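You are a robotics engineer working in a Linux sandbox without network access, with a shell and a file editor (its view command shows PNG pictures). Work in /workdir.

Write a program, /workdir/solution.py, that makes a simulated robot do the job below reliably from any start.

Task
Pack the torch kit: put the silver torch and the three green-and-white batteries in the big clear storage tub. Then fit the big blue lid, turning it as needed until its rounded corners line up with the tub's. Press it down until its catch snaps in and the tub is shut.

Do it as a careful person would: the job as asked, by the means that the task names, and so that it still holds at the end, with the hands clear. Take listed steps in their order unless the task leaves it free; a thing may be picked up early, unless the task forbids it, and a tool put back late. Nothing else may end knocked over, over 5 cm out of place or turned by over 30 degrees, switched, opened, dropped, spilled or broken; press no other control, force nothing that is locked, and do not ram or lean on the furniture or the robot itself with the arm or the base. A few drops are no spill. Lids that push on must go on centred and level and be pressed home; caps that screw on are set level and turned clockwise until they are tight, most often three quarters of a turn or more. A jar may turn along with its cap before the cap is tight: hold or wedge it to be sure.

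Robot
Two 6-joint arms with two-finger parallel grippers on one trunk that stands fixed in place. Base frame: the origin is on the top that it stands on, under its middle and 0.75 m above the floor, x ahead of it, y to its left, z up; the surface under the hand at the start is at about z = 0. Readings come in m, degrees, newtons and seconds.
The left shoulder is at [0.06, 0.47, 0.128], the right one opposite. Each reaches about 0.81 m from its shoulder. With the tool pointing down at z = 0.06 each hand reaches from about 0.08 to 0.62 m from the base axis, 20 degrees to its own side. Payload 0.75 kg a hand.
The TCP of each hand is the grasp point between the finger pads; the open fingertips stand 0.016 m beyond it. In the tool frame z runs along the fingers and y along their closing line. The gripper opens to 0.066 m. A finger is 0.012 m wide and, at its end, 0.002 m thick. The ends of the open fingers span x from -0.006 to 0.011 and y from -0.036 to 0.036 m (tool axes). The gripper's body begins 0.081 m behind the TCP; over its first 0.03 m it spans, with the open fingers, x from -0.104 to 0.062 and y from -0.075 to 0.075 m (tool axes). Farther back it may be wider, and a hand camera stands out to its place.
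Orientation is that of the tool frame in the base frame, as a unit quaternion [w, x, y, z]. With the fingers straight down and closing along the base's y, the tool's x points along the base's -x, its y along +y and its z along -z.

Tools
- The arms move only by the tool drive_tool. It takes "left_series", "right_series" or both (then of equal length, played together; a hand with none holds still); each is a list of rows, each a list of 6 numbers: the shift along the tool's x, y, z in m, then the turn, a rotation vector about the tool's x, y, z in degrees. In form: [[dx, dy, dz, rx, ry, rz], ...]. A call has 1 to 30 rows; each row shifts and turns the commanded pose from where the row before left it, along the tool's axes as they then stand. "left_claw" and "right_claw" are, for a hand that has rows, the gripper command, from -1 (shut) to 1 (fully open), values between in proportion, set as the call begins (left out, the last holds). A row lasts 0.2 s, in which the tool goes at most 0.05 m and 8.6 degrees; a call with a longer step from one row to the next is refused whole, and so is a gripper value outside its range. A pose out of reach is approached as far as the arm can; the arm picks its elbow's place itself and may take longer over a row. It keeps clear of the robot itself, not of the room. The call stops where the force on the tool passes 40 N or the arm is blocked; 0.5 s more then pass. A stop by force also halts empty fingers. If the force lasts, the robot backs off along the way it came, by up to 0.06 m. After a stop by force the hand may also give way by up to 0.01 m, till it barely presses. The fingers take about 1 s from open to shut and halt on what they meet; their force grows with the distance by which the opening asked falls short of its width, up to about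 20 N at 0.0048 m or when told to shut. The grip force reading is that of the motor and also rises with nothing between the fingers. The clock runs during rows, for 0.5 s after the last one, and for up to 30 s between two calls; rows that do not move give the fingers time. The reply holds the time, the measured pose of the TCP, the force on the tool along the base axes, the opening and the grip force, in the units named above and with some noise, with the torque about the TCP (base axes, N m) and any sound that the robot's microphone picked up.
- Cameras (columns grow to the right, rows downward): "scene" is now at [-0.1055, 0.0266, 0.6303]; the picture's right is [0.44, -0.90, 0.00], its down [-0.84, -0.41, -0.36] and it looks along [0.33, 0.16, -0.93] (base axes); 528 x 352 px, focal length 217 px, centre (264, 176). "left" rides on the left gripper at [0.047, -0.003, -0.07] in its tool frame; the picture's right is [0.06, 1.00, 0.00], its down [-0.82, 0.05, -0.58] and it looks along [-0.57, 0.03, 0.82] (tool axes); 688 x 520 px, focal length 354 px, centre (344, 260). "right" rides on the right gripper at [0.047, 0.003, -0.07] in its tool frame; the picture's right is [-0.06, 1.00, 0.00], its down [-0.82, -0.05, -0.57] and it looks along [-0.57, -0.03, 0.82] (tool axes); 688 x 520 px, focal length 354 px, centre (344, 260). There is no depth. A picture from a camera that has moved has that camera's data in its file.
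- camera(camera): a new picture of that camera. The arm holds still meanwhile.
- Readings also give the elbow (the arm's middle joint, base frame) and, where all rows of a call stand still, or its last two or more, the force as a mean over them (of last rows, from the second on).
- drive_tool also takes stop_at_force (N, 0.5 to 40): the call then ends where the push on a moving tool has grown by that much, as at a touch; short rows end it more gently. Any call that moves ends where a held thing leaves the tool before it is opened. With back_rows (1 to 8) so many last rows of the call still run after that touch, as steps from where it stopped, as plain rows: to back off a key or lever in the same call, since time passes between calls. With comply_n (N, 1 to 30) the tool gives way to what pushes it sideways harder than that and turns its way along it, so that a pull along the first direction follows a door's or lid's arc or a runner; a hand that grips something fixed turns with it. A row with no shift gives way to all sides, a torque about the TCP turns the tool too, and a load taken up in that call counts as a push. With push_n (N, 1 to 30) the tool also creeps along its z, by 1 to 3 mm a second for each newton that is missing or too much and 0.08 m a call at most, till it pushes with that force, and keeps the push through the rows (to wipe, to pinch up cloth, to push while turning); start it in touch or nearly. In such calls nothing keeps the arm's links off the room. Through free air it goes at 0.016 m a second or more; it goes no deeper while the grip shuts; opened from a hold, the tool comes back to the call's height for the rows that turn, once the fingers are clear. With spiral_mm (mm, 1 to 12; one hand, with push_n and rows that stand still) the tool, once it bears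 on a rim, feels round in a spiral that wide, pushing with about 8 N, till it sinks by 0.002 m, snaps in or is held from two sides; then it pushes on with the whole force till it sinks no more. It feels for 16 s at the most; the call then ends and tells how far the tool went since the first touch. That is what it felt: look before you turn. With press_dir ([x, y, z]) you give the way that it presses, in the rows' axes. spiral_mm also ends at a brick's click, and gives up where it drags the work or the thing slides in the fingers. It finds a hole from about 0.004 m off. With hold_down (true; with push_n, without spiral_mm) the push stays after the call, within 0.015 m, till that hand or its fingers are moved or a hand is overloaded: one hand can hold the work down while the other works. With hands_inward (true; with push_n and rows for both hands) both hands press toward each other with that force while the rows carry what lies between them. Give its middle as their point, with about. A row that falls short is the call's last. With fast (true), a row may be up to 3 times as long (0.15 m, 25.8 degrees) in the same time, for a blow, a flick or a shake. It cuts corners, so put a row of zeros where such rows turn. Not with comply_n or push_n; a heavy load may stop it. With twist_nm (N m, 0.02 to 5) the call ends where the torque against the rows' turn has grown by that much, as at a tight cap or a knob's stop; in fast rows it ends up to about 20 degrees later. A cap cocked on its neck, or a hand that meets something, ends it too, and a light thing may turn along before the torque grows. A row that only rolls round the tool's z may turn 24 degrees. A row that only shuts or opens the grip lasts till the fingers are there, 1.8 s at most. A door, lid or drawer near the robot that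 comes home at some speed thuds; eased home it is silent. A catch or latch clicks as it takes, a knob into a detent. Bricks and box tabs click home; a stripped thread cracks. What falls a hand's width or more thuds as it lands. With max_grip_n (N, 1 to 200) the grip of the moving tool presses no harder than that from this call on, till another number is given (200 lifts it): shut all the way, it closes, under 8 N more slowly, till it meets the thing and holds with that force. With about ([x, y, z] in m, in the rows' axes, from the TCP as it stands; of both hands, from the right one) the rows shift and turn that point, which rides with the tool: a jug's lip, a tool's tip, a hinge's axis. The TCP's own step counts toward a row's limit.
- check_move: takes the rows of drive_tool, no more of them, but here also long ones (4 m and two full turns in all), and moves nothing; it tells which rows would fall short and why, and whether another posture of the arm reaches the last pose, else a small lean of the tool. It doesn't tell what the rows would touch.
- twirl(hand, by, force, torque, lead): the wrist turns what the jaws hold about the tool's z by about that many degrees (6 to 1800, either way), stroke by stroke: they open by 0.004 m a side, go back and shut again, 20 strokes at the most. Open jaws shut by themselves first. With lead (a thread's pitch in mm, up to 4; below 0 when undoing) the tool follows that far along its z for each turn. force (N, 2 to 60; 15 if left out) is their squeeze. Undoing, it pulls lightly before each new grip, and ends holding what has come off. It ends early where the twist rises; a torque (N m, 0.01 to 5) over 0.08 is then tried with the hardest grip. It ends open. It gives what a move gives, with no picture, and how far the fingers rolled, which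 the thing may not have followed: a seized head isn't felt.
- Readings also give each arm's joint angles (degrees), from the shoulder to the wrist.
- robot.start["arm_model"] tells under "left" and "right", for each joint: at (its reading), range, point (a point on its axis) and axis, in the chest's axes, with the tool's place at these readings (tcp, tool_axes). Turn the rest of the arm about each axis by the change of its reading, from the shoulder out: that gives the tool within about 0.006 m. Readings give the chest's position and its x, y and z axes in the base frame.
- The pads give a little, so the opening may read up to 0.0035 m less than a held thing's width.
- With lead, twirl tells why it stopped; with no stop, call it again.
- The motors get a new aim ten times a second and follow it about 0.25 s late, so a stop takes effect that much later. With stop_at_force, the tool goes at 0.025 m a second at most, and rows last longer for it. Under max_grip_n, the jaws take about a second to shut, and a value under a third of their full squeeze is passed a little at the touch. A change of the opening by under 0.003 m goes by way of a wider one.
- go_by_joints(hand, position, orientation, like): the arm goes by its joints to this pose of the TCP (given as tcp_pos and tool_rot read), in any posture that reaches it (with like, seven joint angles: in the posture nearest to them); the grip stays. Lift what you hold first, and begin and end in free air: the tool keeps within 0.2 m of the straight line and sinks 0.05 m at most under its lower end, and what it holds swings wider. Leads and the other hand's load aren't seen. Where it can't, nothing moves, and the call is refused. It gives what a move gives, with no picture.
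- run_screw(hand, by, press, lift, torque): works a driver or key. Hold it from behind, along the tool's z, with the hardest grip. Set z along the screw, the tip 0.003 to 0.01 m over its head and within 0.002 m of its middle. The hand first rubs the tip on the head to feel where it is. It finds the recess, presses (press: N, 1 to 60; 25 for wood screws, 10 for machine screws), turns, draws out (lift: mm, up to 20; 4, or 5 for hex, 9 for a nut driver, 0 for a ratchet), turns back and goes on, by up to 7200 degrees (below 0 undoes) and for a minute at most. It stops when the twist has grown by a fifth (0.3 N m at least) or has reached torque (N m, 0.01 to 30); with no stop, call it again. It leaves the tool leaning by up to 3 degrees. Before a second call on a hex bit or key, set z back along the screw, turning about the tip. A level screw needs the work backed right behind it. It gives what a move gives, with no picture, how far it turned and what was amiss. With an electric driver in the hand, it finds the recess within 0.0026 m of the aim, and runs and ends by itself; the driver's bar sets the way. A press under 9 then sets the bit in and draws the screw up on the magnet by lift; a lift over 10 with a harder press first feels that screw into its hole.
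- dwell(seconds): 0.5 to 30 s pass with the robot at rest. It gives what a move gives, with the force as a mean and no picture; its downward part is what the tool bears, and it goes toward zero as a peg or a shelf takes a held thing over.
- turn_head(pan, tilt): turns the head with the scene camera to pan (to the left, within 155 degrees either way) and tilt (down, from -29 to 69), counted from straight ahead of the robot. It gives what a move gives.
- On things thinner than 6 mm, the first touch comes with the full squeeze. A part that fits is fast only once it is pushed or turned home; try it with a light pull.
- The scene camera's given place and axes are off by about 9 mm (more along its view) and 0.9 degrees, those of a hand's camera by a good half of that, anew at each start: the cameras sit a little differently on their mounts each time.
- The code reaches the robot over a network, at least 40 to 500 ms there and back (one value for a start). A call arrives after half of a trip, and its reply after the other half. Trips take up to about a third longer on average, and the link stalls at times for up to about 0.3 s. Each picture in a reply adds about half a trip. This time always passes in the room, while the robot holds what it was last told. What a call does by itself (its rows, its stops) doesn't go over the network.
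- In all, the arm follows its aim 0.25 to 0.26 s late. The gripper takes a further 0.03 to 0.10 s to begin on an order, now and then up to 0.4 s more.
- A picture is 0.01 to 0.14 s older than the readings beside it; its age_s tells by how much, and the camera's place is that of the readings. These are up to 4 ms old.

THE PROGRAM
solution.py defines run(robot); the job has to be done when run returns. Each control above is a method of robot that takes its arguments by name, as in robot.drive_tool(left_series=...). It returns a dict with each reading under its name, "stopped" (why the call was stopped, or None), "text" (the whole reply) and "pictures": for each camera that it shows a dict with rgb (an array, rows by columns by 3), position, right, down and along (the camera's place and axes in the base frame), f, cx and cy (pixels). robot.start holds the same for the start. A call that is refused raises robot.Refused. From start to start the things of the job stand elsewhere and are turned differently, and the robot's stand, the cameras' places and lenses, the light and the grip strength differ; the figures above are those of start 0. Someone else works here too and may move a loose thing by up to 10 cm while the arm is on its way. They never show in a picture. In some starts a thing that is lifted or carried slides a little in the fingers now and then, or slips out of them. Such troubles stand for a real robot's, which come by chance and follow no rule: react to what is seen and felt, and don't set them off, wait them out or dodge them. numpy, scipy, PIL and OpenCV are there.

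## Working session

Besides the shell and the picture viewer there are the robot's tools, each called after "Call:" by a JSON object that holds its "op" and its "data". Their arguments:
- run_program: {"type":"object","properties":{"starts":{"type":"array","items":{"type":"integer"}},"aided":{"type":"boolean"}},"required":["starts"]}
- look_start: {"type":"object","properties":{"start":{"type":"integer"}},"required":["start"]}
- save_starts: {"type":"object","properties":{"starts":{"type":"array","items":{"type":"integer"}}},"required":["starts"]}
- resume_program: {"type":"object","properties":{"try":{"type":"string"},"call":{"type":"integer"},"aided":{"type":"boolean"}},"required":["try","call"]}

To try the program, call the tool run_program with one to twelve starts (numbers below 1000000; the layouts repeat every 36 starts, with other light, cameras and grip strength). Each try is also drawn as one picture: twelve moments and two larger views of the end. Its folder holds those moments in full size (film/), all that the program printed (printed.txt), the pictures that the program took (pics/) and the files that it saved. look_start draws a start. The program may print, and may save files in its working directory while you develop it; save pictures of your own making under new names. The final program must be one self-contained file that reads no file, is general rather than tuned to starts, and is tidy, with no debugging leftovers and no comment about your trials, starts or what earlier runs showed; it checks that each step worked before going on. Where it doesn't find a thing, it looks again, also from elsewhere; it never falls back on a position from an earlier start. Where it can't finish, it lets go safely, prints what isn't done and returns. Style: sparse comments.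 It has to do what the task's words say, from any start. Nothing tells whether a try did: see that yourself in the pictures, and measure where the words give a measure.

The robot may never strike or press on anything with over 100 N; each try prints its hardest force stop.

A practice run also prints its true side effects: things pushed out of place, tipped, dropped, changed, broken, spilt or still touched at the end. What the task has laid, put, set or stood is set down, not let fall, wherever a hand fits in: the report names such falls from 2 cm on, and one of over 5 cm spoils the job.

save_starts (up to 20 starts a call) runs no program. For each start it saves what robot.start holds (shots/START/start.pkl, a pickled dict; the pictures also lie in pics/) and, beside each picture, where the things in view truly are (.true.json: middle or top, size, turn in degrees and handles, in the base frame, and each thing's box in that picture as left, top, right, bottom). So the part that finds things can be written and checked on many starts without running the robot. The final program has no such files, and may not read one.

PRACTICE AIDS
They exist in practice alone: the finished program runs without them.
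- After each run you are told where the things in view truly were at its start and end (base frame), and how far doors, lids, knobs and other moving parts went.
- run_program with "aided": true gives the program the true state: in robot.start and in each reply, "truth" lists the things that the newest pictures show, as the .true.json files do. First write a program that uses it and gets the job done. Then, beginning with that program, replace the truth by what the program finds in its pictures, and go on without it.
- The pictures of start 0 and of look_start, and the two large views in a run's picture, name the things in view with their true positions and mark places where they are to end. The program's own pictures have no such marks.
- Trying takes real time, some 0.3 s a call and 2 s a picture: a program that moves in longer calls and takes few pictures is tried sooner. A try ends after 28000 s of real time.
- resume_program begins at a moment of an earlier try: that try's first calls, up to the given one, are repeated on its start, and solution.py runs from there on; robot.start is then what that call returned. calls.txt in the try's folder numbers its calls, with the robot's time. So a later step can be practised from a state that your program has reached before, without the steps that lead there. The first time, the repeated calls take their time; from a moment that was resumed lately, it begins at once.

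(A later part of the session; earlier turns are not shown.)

View /tmp/sheet.png

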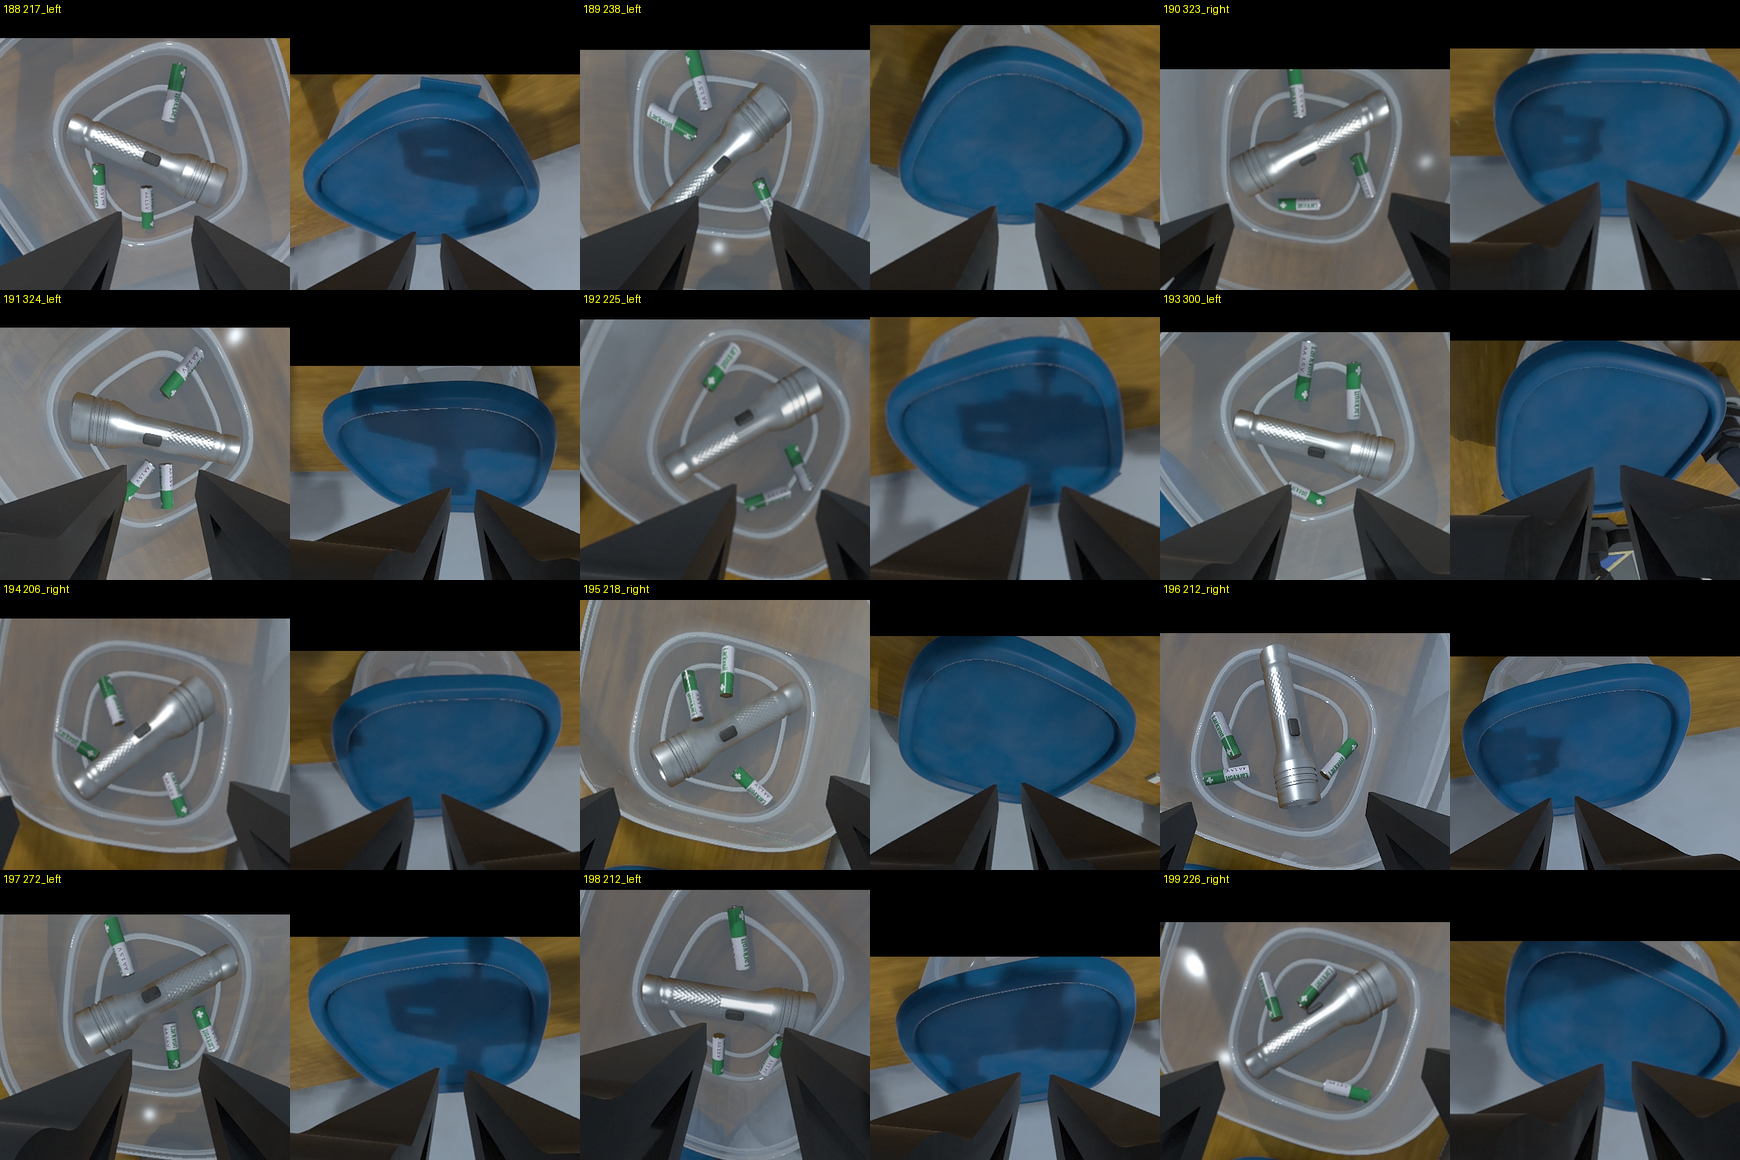

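View /workdir/runs/053_start189/film.png

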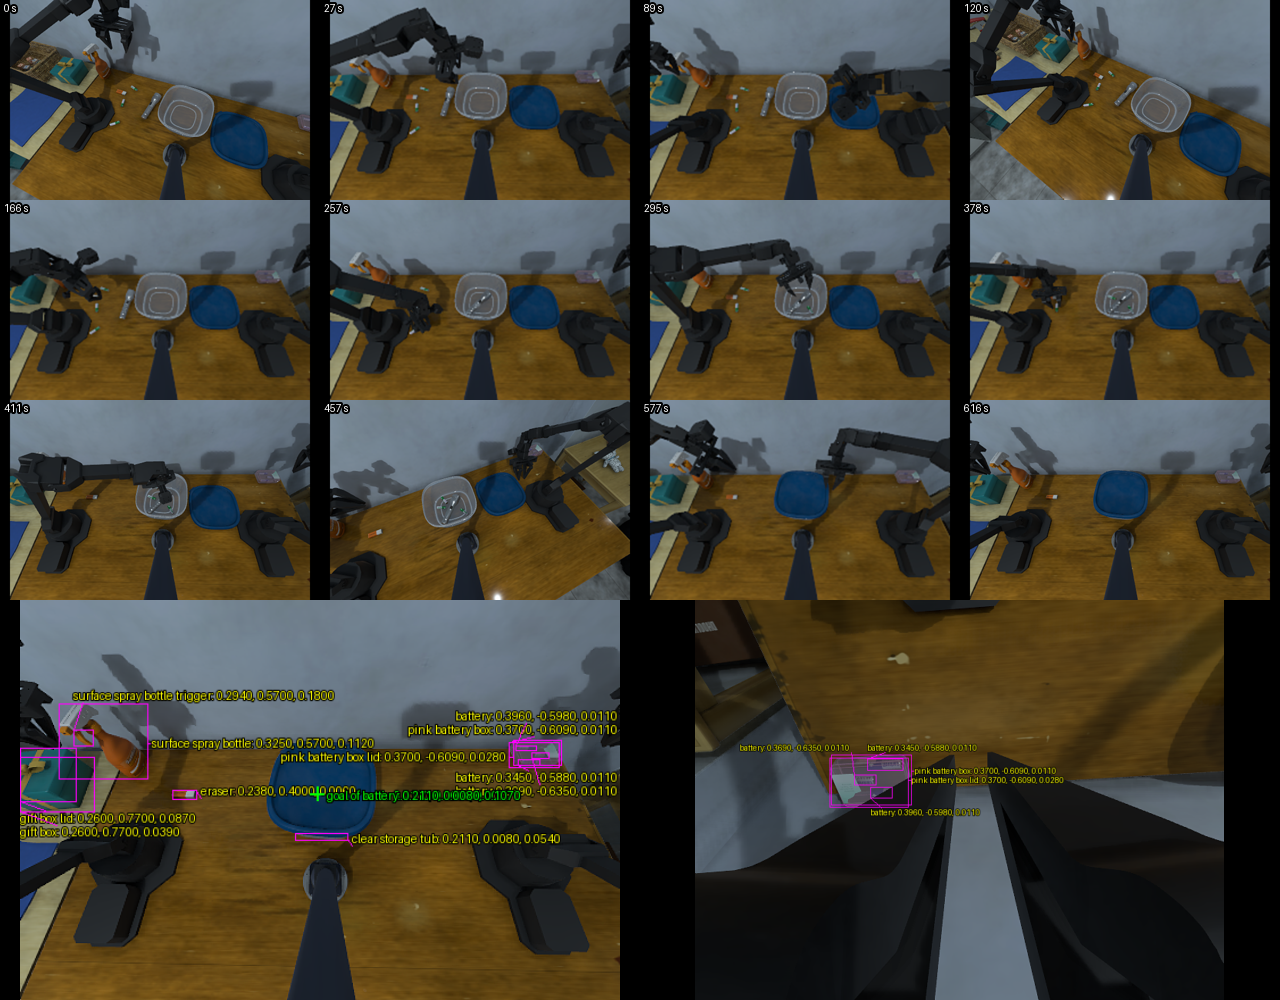

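Call:
{"op": "run_program", "data": {"starts": [200,201,202,203,204,205,206,207,208,209,210,211]}}

```text
start 200: the program ran to its end; ended at 521 s after 274 calls; force stops 0; side effects: none; picture: runs/054_start200/film.png
truly, at the start (base frame, m): torch middle [0.336, 0.163, 0.022], turned -160.0 degrees; clear storage tub middle [0.244, -0.058, 0.054], turned -99.0 degrees; battery middle [0.133, 0.161, 0.007], turned -117.0 degrees; battery middle [0.274, 0.333, 0.007], turned -113.0 degrees; battery middle [0.267, 0.39, 0.007], turned -176.0 degrees; eraser middle [0.34, 0.293, 0.006], turned -90.0 degrees; pink battery box lid middle [0.37, -0.609, 0.028], turned to -0.0 degrees (shut 0.0, open 110.0); blue tub lid middle [0.29, -0.377, 0.007], turned -90.0 degrees; battery middle [0.345, -0.588, 0.011], turned -90.0 degrees; battery middle [0.396, -0.598, 0.011], turned -89.0 degrees; pink battery box middle [0.37, -0.609, 0.011], turned -90.0 degrees; battery middle [0.369, -0.635, 0.011], turned -93.0 degrees; surface spray bottle trigger middle [0.294, 0.57, 0.18], turned to -0.0 degrees (shut 0.0, open 20.0); surface spray bottle middle [0.325, 0.57, 0.112], turned 0.0 degrees
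truly, at the end (base frame, m): torch middle [0.251, -0.047, 0.026], turned -128.0 degrees; clear storage tub middle [0.243, -0.052, 0.054], turned -98.0 degrees; battery middle [0.296, -0.098, 0.011], turned 41.0 degrees; surface spray bottle middle [0.325, 0.57, 0.112], turned 0.0 degrees; battery middle [0.345, -0.588, 0.011], turned -90.0 degrees; pink battery box lid middle [0.37, -0.609, 0.028], turned to -0.0 degrees (shut 0.0, open 110.0); pink battery box middle [0.37, -0.609, 0.011], turned -90.0 degrees; eraser middle [0.34, 0.293, 0.006], turned -90.0 degrees; battery middle [0.396, -0.598, 0.011], turned -89.0 degrees; battery middle [0.369, -0.635, 0.011], turned -93.0 degrees
truly, parts that move: pink battery box lid turns from 0 (shut) to 110 (open) degrees: -0 at the start, -0 to -0 on the way, -0 at the end; surface spray bottle trigger turns from 0 (shut) to 20 (open) degrees: -0 at the start, -0 to -0 on the way, -0 at the end; catch slides from 0 (shut) to 2 (open) mm: -0 at the start, -0 to -0 on the way, -0 at the end
The tub is shut.

start 201: the program ran to its end; ended at 642 s after 282 calls; force stops 0; side effects: none; picture: runs/054_start201/film.png
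truly, at the start (base frame, m): torch middle [0.323, 0.157, 0.022], turned -130.0 degrees; clear storage tub middle [0.29, -0.056, 0.054], turned -90.0 degrees; battery middle [0.111, 0.188, 0.007], turned 7.0 degrees; battery middle [0.243, 0.36, 0.007], turned 100.0 degrees; battery middle [0.219, 0.421, 0.007], turned -25.0 degrees; eraser middle [0.34, 0.324, 0.006], turned -90.0 degrees; pink battery box lid middle [0.37, -0.609, 0.028], turned to -0.0 degrees (shut 0.0, open 110.0); battery middle [0.345, -0.588, 0.011], turned -90.0 degrees; blue tub lid middle [0.29, -0.346, 0.007], turned -90.0 degrees; battery middle [0.396, -0.598, 0.011], turned -89.0 degrees; pink battery box middle [0.37, -0.609, 0.011], turned -90.0 degrees; battery middle [0.369, -0.635, 0.011], turned -93.0 degrees; surface spray bottle trigger middle [0.294, 0.57, 0.18], turned to -0.0 degrees (shut 0.0, open 20.0); surface spray bottle middle [0.325, 0.57, 0.112], turned 0.0 degrees
truly, at the end (base frame, m): torch middle [0.284, -0.063, 0.025], turned 46.0 degrees; clear storage tub middle [0.289, -0.051, 0.054], turned -89.0 degrees; battery middle [0.349, -0.119, 0.011], turned -153.0 degrees; battery middle [0.247, -0.035, 0.011], turned 156.0 degrees; battery middle [0.27, -0.009, 0.011], turned 90.0 degrees; surface spray bottle middle [0.325, 0.57, 0.112], turned 0.0 degrees; battery middle [0.345, -0.588, 0.011], turned -90.0 degrees; pink battery box lid middle [0.37, -0.609, 0.028], turned to -0.0 degrees (shut 0.0, open 110.0); eraser middle [0.34, 0.324, 0.006], turned -90.0 degrees; pink battery box middle [0.37, -0.609, 0.011], turned -90.0 degrees; battery middle [0.396, -0.598, 0.011], turned -89.0 degrees; battery middle [0.369, -0.635, 0.011], turned -93.0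 degrees
truly, parts that move: pink battery box lid turns from 0 (shut) to 110 (open) degrees: -0 at the start, -0 to -0 on the way, -0 at the end; surface spray bottle trigger turns from 0 (shut) to 20 (open) degrees: -0 at the start, -0 to -0 on the way, -0 at the end
The tub is shut.

start 202: the program ran to its end; ended at 524 s after 241 calls; force stops 0; side effects: none; picture: runs/054_start202/film.png
truly, at the start (base frame, m): torch middle [0.184, 0.116, 0.022], turned 159.0 degrees; clear storage tub middle [0.266, -0.079, 0.054], turned -89.0 degrees; battery middle [0.217, 0.237, 0.007], turned 39.0 degrees; battery middle [0.378, 0.272, 0.007], turned 173.0 degrees; battery middle [0.24, 0.385, 0.007], turned -7.0 degrees; eraser middle [0.34, 0.325, 0.006], turned -90.0 degrees; pink battery box lid middle [0.37, -0.609, 0.028], turned to -0.0 degrees (shut 0.0, open 110.0); battery middle [0.345, -0.588, 0.011], turned -90.0 degrees; blue tub lid middle [0.29, -0.345, 0.007], turned -90.0 degrees; battery middle [0.396, -0.598, 0.011], turned -89.0 degrees; pink battery box middle [0.37, -0.609, 0.011], turned -90.0 degrees; battery middle [0.369, -0.635, 0.011], turned -93.0 degrees; surface spray bottle trigger middle [0.294, 0.57, 0.18], turned to -0.0 degrees (shut 0.0, open 20.0); surface spray bottle middle [0.325, 0.57, 0.112], turned 0.0 degrees
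truly, at the end (base frame, m): torch middle [0.284, -0.096, 0.026], turned 55.0 degrees; clear storage tub middle [0.271, -0.076, 0.054], turned -89.0 degrees; battery middle [0.323, -0.129, 0.011], turned 139.0 degrees; battery middle [0.227, -0.063, 0.011], turned 117.0 degrees; surface spray bottle trigger middle [0.294, 0.57, 0.18], turned to -0.0 degrees (shut 0.0, open 20.0); surface spray bottle middle [0.325, 0.57, 0.112], turned 0.0 degrees; battery middle [0.345, -0.588, 0.011], turned -90.0 degrees; pink battery box lid middle [0.37, -0.609, 0.028], turned to -0.0 degrees (shut 0.0, open 110.0); eraser middle [0.34, 0.325, 0.006], turned -90.0 degrees; pink battery box middle [0.37, -0.609, 0.011], turned -90.0 degrees; battery middle [0.396, -0.598, 0.011], turned -89.0 degrees; gift box lid middle [0.26, 0.77, 0.087], turned -84.0 degrees; battery middle [0.369, -0.635, 0.011], turned -93.0 degrees; gift box middle [0.26, 0.77, 0.039], turned -84.0 degrees; blue tub lid middle [0.27, -0.076, 0.107], turned -89.0 degrees
truly, parts that move: pink battery box lid turns from 0 (shut) to 110 (open) degrees: -0 at the start, -0 to -0 on the way, -0 at the end; surface spray bottle trigger turns from 0 (shut) to 20 (open) degrees: -0 at the start, -0 to -0 on the way, -0 at the end
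The tub is shut.

start 203: the program ran to its end; ended at 509 s after 265 calls; force stops 0; side effects: none; picture: runs/054_start203/film.png
truly, at the start (base frame, m): torch middle [0.25, 0.205, 0.022], turned 2.0 degrees; clear storage tub middle [0.211, -0.048, 0.054], turned -99.0 degrees; battery middle [0.193, 0.148, 0.007], turned 9.0 degrees; battery middle [0.371, 0.278, 0.007], turned -2.0 degrees; battery middle [0.276, 0.31, 0.007], turned -152.0 degrees; eraser middle [0.34, 0.343, 0.006], turned -90.0 degrees; blue tub lid middle [0.29, -0.327, 0.007], turned -90.0 degrees; surface spray bottle middle [0.325, 0.57, 0.112], turned 0.0 degrees
truly, at the end (base frame, m): clear storage tub middle [0.214, -0.043, 0.054], turned -99.0 degrees; battery middle [0.181, 0.02, 0.011], turned -125.0 degrees; surface spray bottle trigger middle [0.294, 0.57, 0.18], turned to -0.0 degrees (shut 0.0, open 20.0); surface spray bottle middle [0.325, 0.57, 0.112], turned 0.0 degrees; battery middle [0.344, -0.588, 0.011], turned -90.0 degrees; eraser middle [0.34, 0.343, 0.006], turned -90.0 degrees; pink battery box lid middle [0.37, -0.61, 0.028], turned to -0.0 degrees (shut 0.0, open 110.0); pink battery box middle [0.37, -0.61, 0.011], turned -90.0 degrees; battery middle [0.396, -0.598, 0.011], turned -89.0 degrees; battery middle [0.369, -0.635, 0.011], turned -93.0 degrees; gift box lid middle [0.26, 0.77, 0.087], turned -84.0 degrees; gift box middle [0.26, 0.77, 0.039], turned -84.0 degrees
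truly, parts that move: pink battery box lid turns from 0 (shut) to 110 (open) degrees: -0 at the start, -0 to -0 on the way, -0 at the end; surface spray bottle trigger turns from 0 (shut) to 20 (open) degrees: -0 at the start, -0 to -0 on the way, -0 at the end
Setback: the torch is not under the hand
The tub is shut.

start 204: the program ran to its end; ended at 581 s after 265 calls; force stops 0; side effects: none; picture: runs/054_start204/film.png
truly, at the start (base frame, m): torch middle [0.28, 0.232, 0.022], turned -90.0 degrees; clear storage tub middle [0.29, 0.032, 0.054], turned -90.0 degrees; battery middle [0.263, 0.441, 0.007], turned -115.0 degrees; battery middle [0.201, 0.248, 0.007], turned -61.0 degrees; battery middle [0.159, 0.415, 0.007], turned 160.0 degrees; blue tub lid middle [0.29, -0.258, 0.007], turned -90.0 degrees
truly, at the end (base frame, m): torch middle [0.278, 0.02, 0.026], turned -53.0 degrees; clear storage tub middle [0.293, 0.022, 0.054], turned -90.0 degrees; battery middle [0.25, -0.04, 0.011], turned 13.0 degrees; surface spray bottle trigger middle [0.294, 0.52, 0.18], turned to -0.0 degrees (shut 0.0, open 20.0); surface spray bottle middle [0.325, 0.52, 0.112], turned 0.0 degrees; eraser middle [0.34, 0.412, 0.006], turned -90.0 degrees; gift box lid middle [0.26, 0.72, 0.087], turned -84.0 degrees; battery middle [0.344, -0.638, 0.011], turned -90.0 degrees; pink battery box lid middle [0.37, -0.66, 0.028], turned to -0.0 degrees (shut 0.0, open 110.0); gift box middle [0.26, 0.72, 0.039], turned -84.0 degrees; pink battery box middle [0.37, -0.66, 0.011], turned -90.0 degrees; battery middle [0.396, -0.648, 0.011], turned -89.0 degrees; battery middle [0.369, -0.685, 0.011], turned -93.0 degrees
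truly, parts that move: pink battery box lid turns from 0 (shut) to 110 (open) degrees: -0 at the start, -0 to -0 on the way, -0 at the end; surface spray bottle trigger turns from 0 (shut) to 20 (open) degrees: -0 at the start, -0 to -0 on the way, -0 at the end
The tub is shut.

start 205: the program ran to its end; ended at 751 s after 321 calls; force stops 0; side effects: none; picture: runs/054_start205/film.png
truly, at the start (base frame, m): torch middle [0.312, 0.293, 0.022], turned -8.0 degrees; clear storage tub middle [0.282, 0.068, 0.054], turned -95.0 degrees; battery middle [0.186, 0.5, 0.007], turned -20.0 degrees; battery middle [0.3, 0.38, 0.007], turned 145.0 degrees; battery middle [0.147, 0.41, 0.007], turned 29.0 degrees; blue tub lid middle [0.29, -0.203, 0.007], turned -90.0 degrees
truly, at the end (base frame, m): clear storage tub middle [0.295, 0.065, 0.054], turned -95.0 degrees; surface spray bottle trigger middle [0.294, 0.57, 0.18], turned to -0.0 degrees (shut 0.0, open 20.0); surface spray bottle middle [0.325, 0.57, 0.112], turned 0.0 degrees; eraser middle [0.34, 0.467, 0.006], turned -90.0 degrees; battery middle [0.345, -0.588, 0.011], turned -90.0 degrees; pink battery box lid middle [0.37, -0.609, 0.028], turned to -0.0 degrees (shut 0.0, open 110.0); pink battery box middle [0.37, -0.609, 0.011], turned -90.0 degrees; gift box lid middle [0.26, 0.77, 0.087], turned -84.0 degrees; battery middle [0.369, -0.635, 0.011], turned -93.0 degrees; battery middle [0.396, -0.598, 0.011], turned -89.0 degrees; gift box middle [0.26, 0.77, 0.039], turned -84.0 degrees
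truly, parts that move: pink battery box lid turns from 0 (shut) to 110 (open) degrees: -0 at the start, -0 to -0 on the way, -0 at the end; surface spray bottle trigger turns from 0 (shut) to 20 (open) degrees: -0 at the start, -0 to -0 on the way, -0 at the end
The tub is shut.

start 206: the program ran to its end; ended at 479 s after 250 calls; force stops 0; side effects: none; picture: runs/054_start206/film.png
truly, at the start (base frame, m): torch middle [0.22, 0.22, 0.022], turned -90.0 degrees; clear storage tub middle [0.23, 0.02, 0.054], turned -90.0 degrees; battery middle [0.156, 0.185, 0.007], turned 93.0 degrees; battery middle [0.346, 0.382, 0.007], turned -120.0 degrees; battery middle [0.226, 0.401, 0.007], turned -173.0 degrees; surface spray bottle trigger middle [0.294, 0.57, 0.18], turned to -0.0 degrees (shut 0.0, open 20.0); eraser middle [0.28, 0.4, 0.006], turned -90.0 degrees; pink battery box lid middle [0.37, -0.609, 0.028], turned to -0.0 degrees (shut 0.0, open 110.0); battery middle [0.345, -0.588, 0.011], turned -90.0 degrees; surface spray bottle middle [0.325, 0.57, 0.112], turned 0.0 degrees; battery middle [0.396, -0.598, 0.011], turned -89.0 degrees; pink battery box middle [0.37, -0.609, 0.011], turned -90.0 degrees; battery middle [0.369, -0.635, 0.011], turned -93.0 degrees; blue tub lid middle [0.23, -0.27, 0.007], turned -90.0 degrees
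truly, at the end (base frame, m): clear storage tub middle [0.232, 0.021, 0.054], turned -90.0 degrees; surface spray bottle trigger middle [0.294, 0.57, 0.18], turned to -0.0 degrees (shut 0.0, open 20.0); surface spray bottle middle [0.325, 0.57, 0.112], turned 0.0 degrees; eraser middle [0.28, 0.4, 0.006], turned -90.0 degrees; battery middle [0.345, -0.588, 0.011], turned -90.0 degrees; pink battery box lid middle [0.37, -0.609, 0.028], turned to -0.0 degrees (shut 0.0, open 110.0); pink battery box middle [0.37, -0.609, 0.011], turned -90.0 degrees; gift box lid middle [0.26, 0.77, 0.087], turned -84.0 degrees; battery middle [0.396, -0.598, 0.011], turned -89.0 degrees; battery middle [0.369, -0.635, 0.011], turned -93.0 degrees; gift box middle [0.26, 0.77, 0.039], turned -84.0 degrees
truly, parts that move: surface spray bottle trigger turns from 0 (shut) to 20 (open) degrees: -0 at the start, -0 to -0 on the way, -0 at the end; pink battery box lid turns from 0 (shut) to 110 (open) degrees: -0 at the start, -0 to -0 on the way, -0 at the end
The tub is shut.

start 207: the program ran to its end; ended at 765 s after 389 calls; force stops 0; side effects: none; picture: runs/054_start207/film.png
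truly, at the start (base frame, m): torch middle [0.312, 0.15, 0.022], turned 70.0 degrees; clear storage tub middle [0.29, -0.07, 0.054], turned -90.0 degrees; battery middle [0.198, 0.097, 0.007], turned -88.0 degrees; battery middle [0.266, 0.355, 0.007], turned 45.0 degrees; battery middle [0.221, 0.239, 0.007], turned -72.0 degrees; eraser middle [0.34, 0.31, 0.006], turned -90.0 degrees; surface spray bottle trigger middle [0.294, 0.52, 0.18], turned to -0.0 degrees (shut 0.0, open 20.0); surface spray bottle middle [0.325, 0.52, 0.112], turned 0.0 degrees; blue tub lid middle [0.29, -0.36, 0.007], turned -90.0 degrees
truly, at the end (base frame, m): clear storage tub middle [0.295, -0.071, 0.054], turned -89.0 degrees; battery middle [0.294, -0.032, 0.011], turned -89.0 degrees; battery middle [0.32, -0.138, 0.011], turned 60.0 degrees; surface spray bottle trigger middle [0.294, 0.52, 0.18], turned to -0.0 degrees (shut 0.0, open 20.0); surface spray bottle middle [0.325, 0.52, 0.112], turned 0.0 degrees; gift box lid middle [0.26, 0.72, 0.087], turned -84.0 degrees; battery middle [0.344, -0.638, 0.011], turned -90.0 degrees; eraser middle [0.34, 0.31, 0.006], turned -90.0 degrees; pink battery box lid middle [0.37, -0.66, 0.028], turned to -0.0 degrees (shut 0.0, open 110.0); gift box middle [0.26, 0.72, 0.039], turned -84.0 degrees; pink battery box middle [0.37, -0.66, 0.011], turned -90.0 degrees; battery middle [0.396, -0.648, 0.011], turned -89.0 degrees; battery middle [0.369, -0.685, 0.011], turned -93.0 degrees
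truly, parts that move: surface spray bottle trigger turns from 0 (shut) to 20 (open) degrees: -0 at the start, -0 to -0 on the way, -0 at the end; pink battery box lid turns from 0 (shut) to 110 (open) degrees: -0 at the start, -0 to -0 on the way, -0 at the end
Setback: the lid does not follow the hand
Setback: stopped in row 30 (right hand): the held thing left the tool; the commanded pose is now the measured one
The tub is shut.

start 208: the program ran to its end; ended at 589 s after 259 calls; force stops 0; side effects: none; picture: runs/054_start208/film.png
truly, at the start (base frame, m): torch middle [0.151, 0.146, 0.022], turned 171.0 degrees; clear storage tub middle [0.29, -0.045, 0.054], turned -90.0 degrees; battery middle [0.274, 0.37, 0.007], turned -141.0 degrees; battery middle [0.381, 0.244, 0.007], turned 40.0 degrees; battery middle [0.312, 0.425, 0.007], turned 21.0 degrees; eraser middle [0.34, 0.335, 0.006], turned -90.0 degrees; surface spray bottle trigger middle [0.294, 0.57, 0.18], turned to -0.0 degrees (shut 0.0, open 20.0); pink battery box lid middle [0.37, -0.609, 0.028], turned to -0.0 degrees (shut 0.0, open 110.0); battery middle [0.345, -0.588, 0.011], turned -90.0 degrees; blue tub lid middle [0.29, -0.335, 0.007], turned -90.0 degrees; surface spray bottle middle [0.325, 0.57, 0.112], turned 0.0 degrees; battery middle [0.396, -0.598, 0.011], turned -89.0 degrees; pink battery box middle [0.37, -0.609, 0.011], turned -90.0 degrees; battery middle [0.369, -0.635, 0.011], turned -93.0 degrees
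truly, at the end (base frame, m): clear storage tub middle [0.295, -0.036, 0.054], turned -89.0 degrees; battery middle [0.338, -0.095, 0.011], turned 125.0 degrees; battery middle [0.296, -0.092, 0.011], turned -50.0 degrees; surface spray bottle trigger middle [0.294, 0.57, 0.18], turned to -0.0 degrees (shut 0.0, open 20.0); surface spray bottle middle [0.325, 0.57, 0.112], turned 0.0 degrees; battery middle [0.345, -0.588, 0.011], turned -90.0 degrees; pink battery box lid middle [0.37, -0.609, 0.028], turned to -0.0 degrees (shut 0.0, open 110.0); eraser middle [0.34, 0.335, 0.006], turned -90.0 degrees; pink battery box middle [0.37, -0.609, 0.011], turned -90.0 degrees; gift box lid middle [0.26, 0.77, 0.087], turned -84.0 degrees; battery middle [0.396, -0.598, 0.011], turned -89.0 degrees; battery middle [0.369, -0.635, 0.011], turned -93.0 degrees; gift box middle [0.26, 0.77, 0.039], turned -84.0 degrees
truly, parts that move: surface spray bottle trigger turns from 0 (shut) to 20 (open) degrees: -0 at the start, -0 to -0 on the way, -0 at the end; pink battery box lid turns from 0 (shut) to 110 (open) degrees: -0 at the start, -0 to -0 on the way, -0 at the end
The tub is shut.

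start 209: the program ran to its end; ended at 582 s after 282 calls; force stops 0; side effects: none; picture: runs/054_start209/film.png
truly, at the start (base frame, m): torch middle [0.314, 0.108, 0.022], turned 1.0 degrees; clear storage tub middle [0.302, -0.059, 0.054], turned 91.0 degrees; battery middle [0.216, 0.236, 0.007], turned 118.0 degrees; battery middle [0.343, 0.215, 0.007], turned 156.0 degrees; battery middle [0.132, 0.21, 0.007], turned 130.0 degrees; eraser middle [0.34, 0.342, 0.006], turned -90.0 degrees; blue tub lid middle [0.29, -0.328, 0.007], turned -90.0 degrees; surface spray bottle trigger middle [0.294, 0.57, 0.18], turned to -0.0 degrees (shut 0.0, open 20.0); surface spray bottle middle [0.325, 0.57, 0.112], turned 0.0 degrees
truly, at the end (base frame, m): torch middle [0.281, -0.056, 0.026], turned -42.0 degrees; clear storage tub middle [0.288, -0.051, 0.054], turned 93.0 degrees; battery middle [0.303, -0.003, 0.011], turned 100.0 degrees; battery middle [0.263, -0.115, 0.011], turned -149.0 degrees; surface spray bottle trigger middle [0.294, 0.57, 0.18], turned to -0.0 degrees (shut 0.0, open 20.0); surface spray bottle middle [0.325, 0.57, 0.112], turned 0.0 degrees; battery middle [0.344, -0.588, 0.011], turned -90.0 degrees; eraser middle [0.34, 0.342, 0.006], turned -90.0 degrees; pink battery box lid middle [0.37, -0.61, 0.028], turned to -0.0 degrees (shut 0.0, open 110.0); gift box lid middle [0.26, 0.77, 0.087], turned -84.0 degrees; pink battery box middle [0.37, -0.61, 0.011], turned -90.0 degrees; battery middle [0.396, -0.598, 0.011], turned -89.0 degrees; battery middle [0.369, -0.635, 0.011], turned -93.0 degrees; gift box middle [0.26, 0.77, 0.039], turned -84.0 degrees
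truly, parts that move: surface spray bottle trigger turns from 0 (shut) to 20 (open) degrees: -0 at the start, -0 to -0 on the way, -0 at the end; pink battery box lid turns from 0 (shut) to 110 (open) degrees: -0 at the start, -0 to -0 on the way, -0 at the end
The tub is shut.

start 210: the program ran to its end; ended at 546 s after 279 calls; force stops 0; side effects: none; picture: runs/054_start210/film.png
truly, at the start (base frame, m): torch middle [0.149, 0.225, 0.022], turned 2.0 degrees; clear storage tub middle [0.266, 0.062, 0.054], turned 88.0 degrees; battery middle [0.21, 0.445, 0.007], turned 176.0 degrees; battery middle [0.329, 0.297, 0.007], turned -66.0 degrees; battery middle [0.106, 0.358, 0.007], turned 18.0 degrees; surface spray bottle trigger middle [0.294, 0.57, 0.18], turned to -0.0 degrees (shut 0.0, open 20.0); pink battery box lid middle [0.37, -0.609, 0.028], turned to -0.0 degrees (shut 0.0, open 110.0); eraser middle [0.297, 0.4, 0.006], turned -90.0 degrees; battery middle [0.345, -0.588, 0.011], turned -90.0 degrees; battery middle [0.396, -0.598, 0.011], turned -89.0 degrees; pink battery box middle [0.37, -0.609, 0.011], turned -90.0 degrees; surface spray bottle middle [0.325, 0.57, 0.112], turned 0.0 degrees; battery middle [0.369, -0.635, 0.011], turned -93.0 degrees; blue tub lid middle [0.247, -0.27, 0.007], turned -90.0 degrees
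truly, at the end (base frame, m): torch middle [0.267, 0.061, 0.026], turned -37.0 degrees; clear storage tub middle [0.273, 0.063, 0.054], turned 88.0 degrees; battery middle [0.213, 0.047, 0.011], turned -152.0 degrees; battery middle [0.212, 0.005, 0.011], turned -45.0 degrees; surface spray bottle trigger middle [0.294, 0.57, 0.18], turned to -0.0 degrees (shut 0.0, open 20.0); surface spray bottle middle [0.325, 0.57, 0.112], turned 0.0 degrees; eraser middle [0.297, 0.4, 0.006], turned -90.0 degrees; battery middle [0.345, -0.588, 0.011], turned -90.0 degrees; pink battery box lid middle [0.37, -0.609, 0.028], turned to -0.0 degrees (shut 0.0, open 110.0); pink battery box middle [0.37, -0.609, 0.011], turned -90.0 degrees; gift box lid middle [0.26, 0.77, 0.087], turned -84.0 degrees; battery middle [0.396, -0.598, 0.011], turned -89.0 degrees; battery middle [0.369, -0.635, 0.011], turned -93.0 degrees; gift box middle [0.26, 0.77, 0.039], turned -84.0 degrees
truly, parts that move: surface spray bottle trigger turns from 0 (shut) to 20 (open) degrees: -0 at the start, -0 to -0 on the way, -0 at the end; pink battery box lid turns from 0 (shut) to 110 (open) degrees: -0 at the start, -0 to -0 on the way, -0 at the end
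The tub is shut.

start 211: the program ran to its end; ended at 627 s after 298 calls; force stops 0; side effects: none; picture: runs/054_start211/film.png
truly, at the start (base frame, m): torch middle [0.28, 0.135, 0.022], turned -90.0 degrees; clear storage tub middle [0.29, -0.065, 0.054], turned -90.0 degrees; battery middle [0.373, 0.257, 0.007], turned 19.0 degrees; battery middle [0.347, 0.155, 0.007], turned -156.0 degrees; battery middle [0.375, 0.32, 0.007], turned 82.0 degrees; eraser middle [0.34, 0.315, 0.006], turned -90.0 degrees; blue tub lid middle [0.29, -0.355, 0.007], turned -90.0 degrees; surface spray bottle trigger middle [0.294, 0.52, 0.18], turned to -0.0 degrees (shut 0.0, open 20.0)
truly, at the end (base frame, m): torch middle [0.282, -0.067, 0.025], turned -36.0 degrees; clear storage tub middle [0.288, -0.061, 0.054], turned -90.0 degrees; battery middle [0.334, -0.016, 0.011], turned 87.0 degrees; battery middle [0.304, -0.033, 0.011], turned -62.0 degrees; surface spray bottle trigger middle [0.294, 0.52, 0.18], turned to -0.0 degrees (shut 0.0, open 20.0); surface spray bottle middle [0.325, 0.52, 0.112], turned 0.0 degrees; gift box lid middle [0.26, 0.72, 0.087], turned -84.0 degrees; eraser middle [0.34, 0.315, 0.006], turned -90.0 degrees; battery middle [0.344, -0.638, 0.011], turned -90.0 degrees; pink battery box lid middle [0.37, -0.66, 0.028], turned to -0.0 degrees (shut 0.0, open 110.0); gift box middle [0.26, 0.72, 0.039], turned -84.0 degrees; pink battery box middle [0.37, -0.66, 0.011], turned -90.0 degrees; battery middle [0.396, -0.648, 0.011], turned -89.0 degrees; battery middle [0.369, -0.685, 0.011], turned -93.0 degrees
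truly, parts that move: surface spray bottle trigger turns from 0 (shut) to 20 (open) degrees: -0 at the start, -0 to -0 on the way, -0 at the end; pink battery box lid turns from 0 (shut) to 110 (open) degrees: -0 at the start, -0 to -0 on the way, -0 at the end
The tub is shut.
```

```bash
cd /workdir && python dev/sheet.py 054 && ls runs/054_start207/pics | grep png | tail -50 | tr '\n' ' '; echo; sed -n '225,389p' runs/054_start207/calls.txt | cut -c1-70 | grep -n -v drive_tool | head -90
```

```text
216_left.png 220_scene.png 222_scene.png 223_left.png 239_left.png 240_scene.png 242_scene.png 253_right.png 255_scene.png 258_left.png 259_scene.png 262_right.png 264_scene.png 275_right.png 276_scene.png 280_left.png 282_scene.png 286_left.png 287_scene.png 289_left.png 290_scene.png 295_left.png 300_left.png 308_left.png 313_left.png 322_left.png 327_left.png 332_left.png 337_left.png 348_scene.png 351_right.png 357_left.png 359_scene.png 362_scene.png 364_scene.png 365_right.png 367_scene.png 378_right.png 379_scene.png 380_left.png 381_right.png 382_scene.png 386_left.png 388_scene.png 391_left.png 392_scene.png 397_left.png 405_left.png 408_left.png 422_right.png 
2:226 503.8 s camera
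3:227 504.1 s camera
6:230 510.4 s camera
7:231 512.0 s turn_head
8:232 512.3 s camera
19:243 534.2 s camera
20:244 534.6 s camera
24:248 544.4 s camera
25:249 546.1 s turn_head
26:250 546.4 s camera
30:254 550.6 s camera
31:255 551.0 s camera
33:257 552.8 s camera
34:258 553.2 s camera
39:263 558.5 s camera
44:268 563.7 s camera
52:276 572.8 s camera
57:281 577.9 s camera
65:289 586.8 s camera
70:294 591.8 s camera
75:299 597.0 s camera
80:304 602.1 s camera
81:305 604.0 s dwell
85:309 615.4 s dwell
89:313 626.5 s turn_head
90:314 626.8 s camera
93:317 633.2 s camera
95:319 638.0 s check_move
99:323 649.3 s camera
100:324 650.9 s turn_head
101:325 651.1 s camera
104:328 657.9 s camera
106:330 659.7 s camera
107:331 660.1 s camera
108:332 661.7 s turn_head
109:333 662.0 s camera
120:344 681.8 s camera
121:345 682.1 s camera
122:346 682.5 s camera
123:347 682.9 s camera
124:348 683.2 s camera
128:352 701.7 s camera
129:353 703.3 s turn_head
130:354 703.6 s camera
133:357 706.7 s camera
134:358 707.1 s camera
139:363 712.4 s camera
147:371 721.7 s camera
150:374 726.9 s camera
163:387 756.6 s camera
164:388 758.5 s dwell
```

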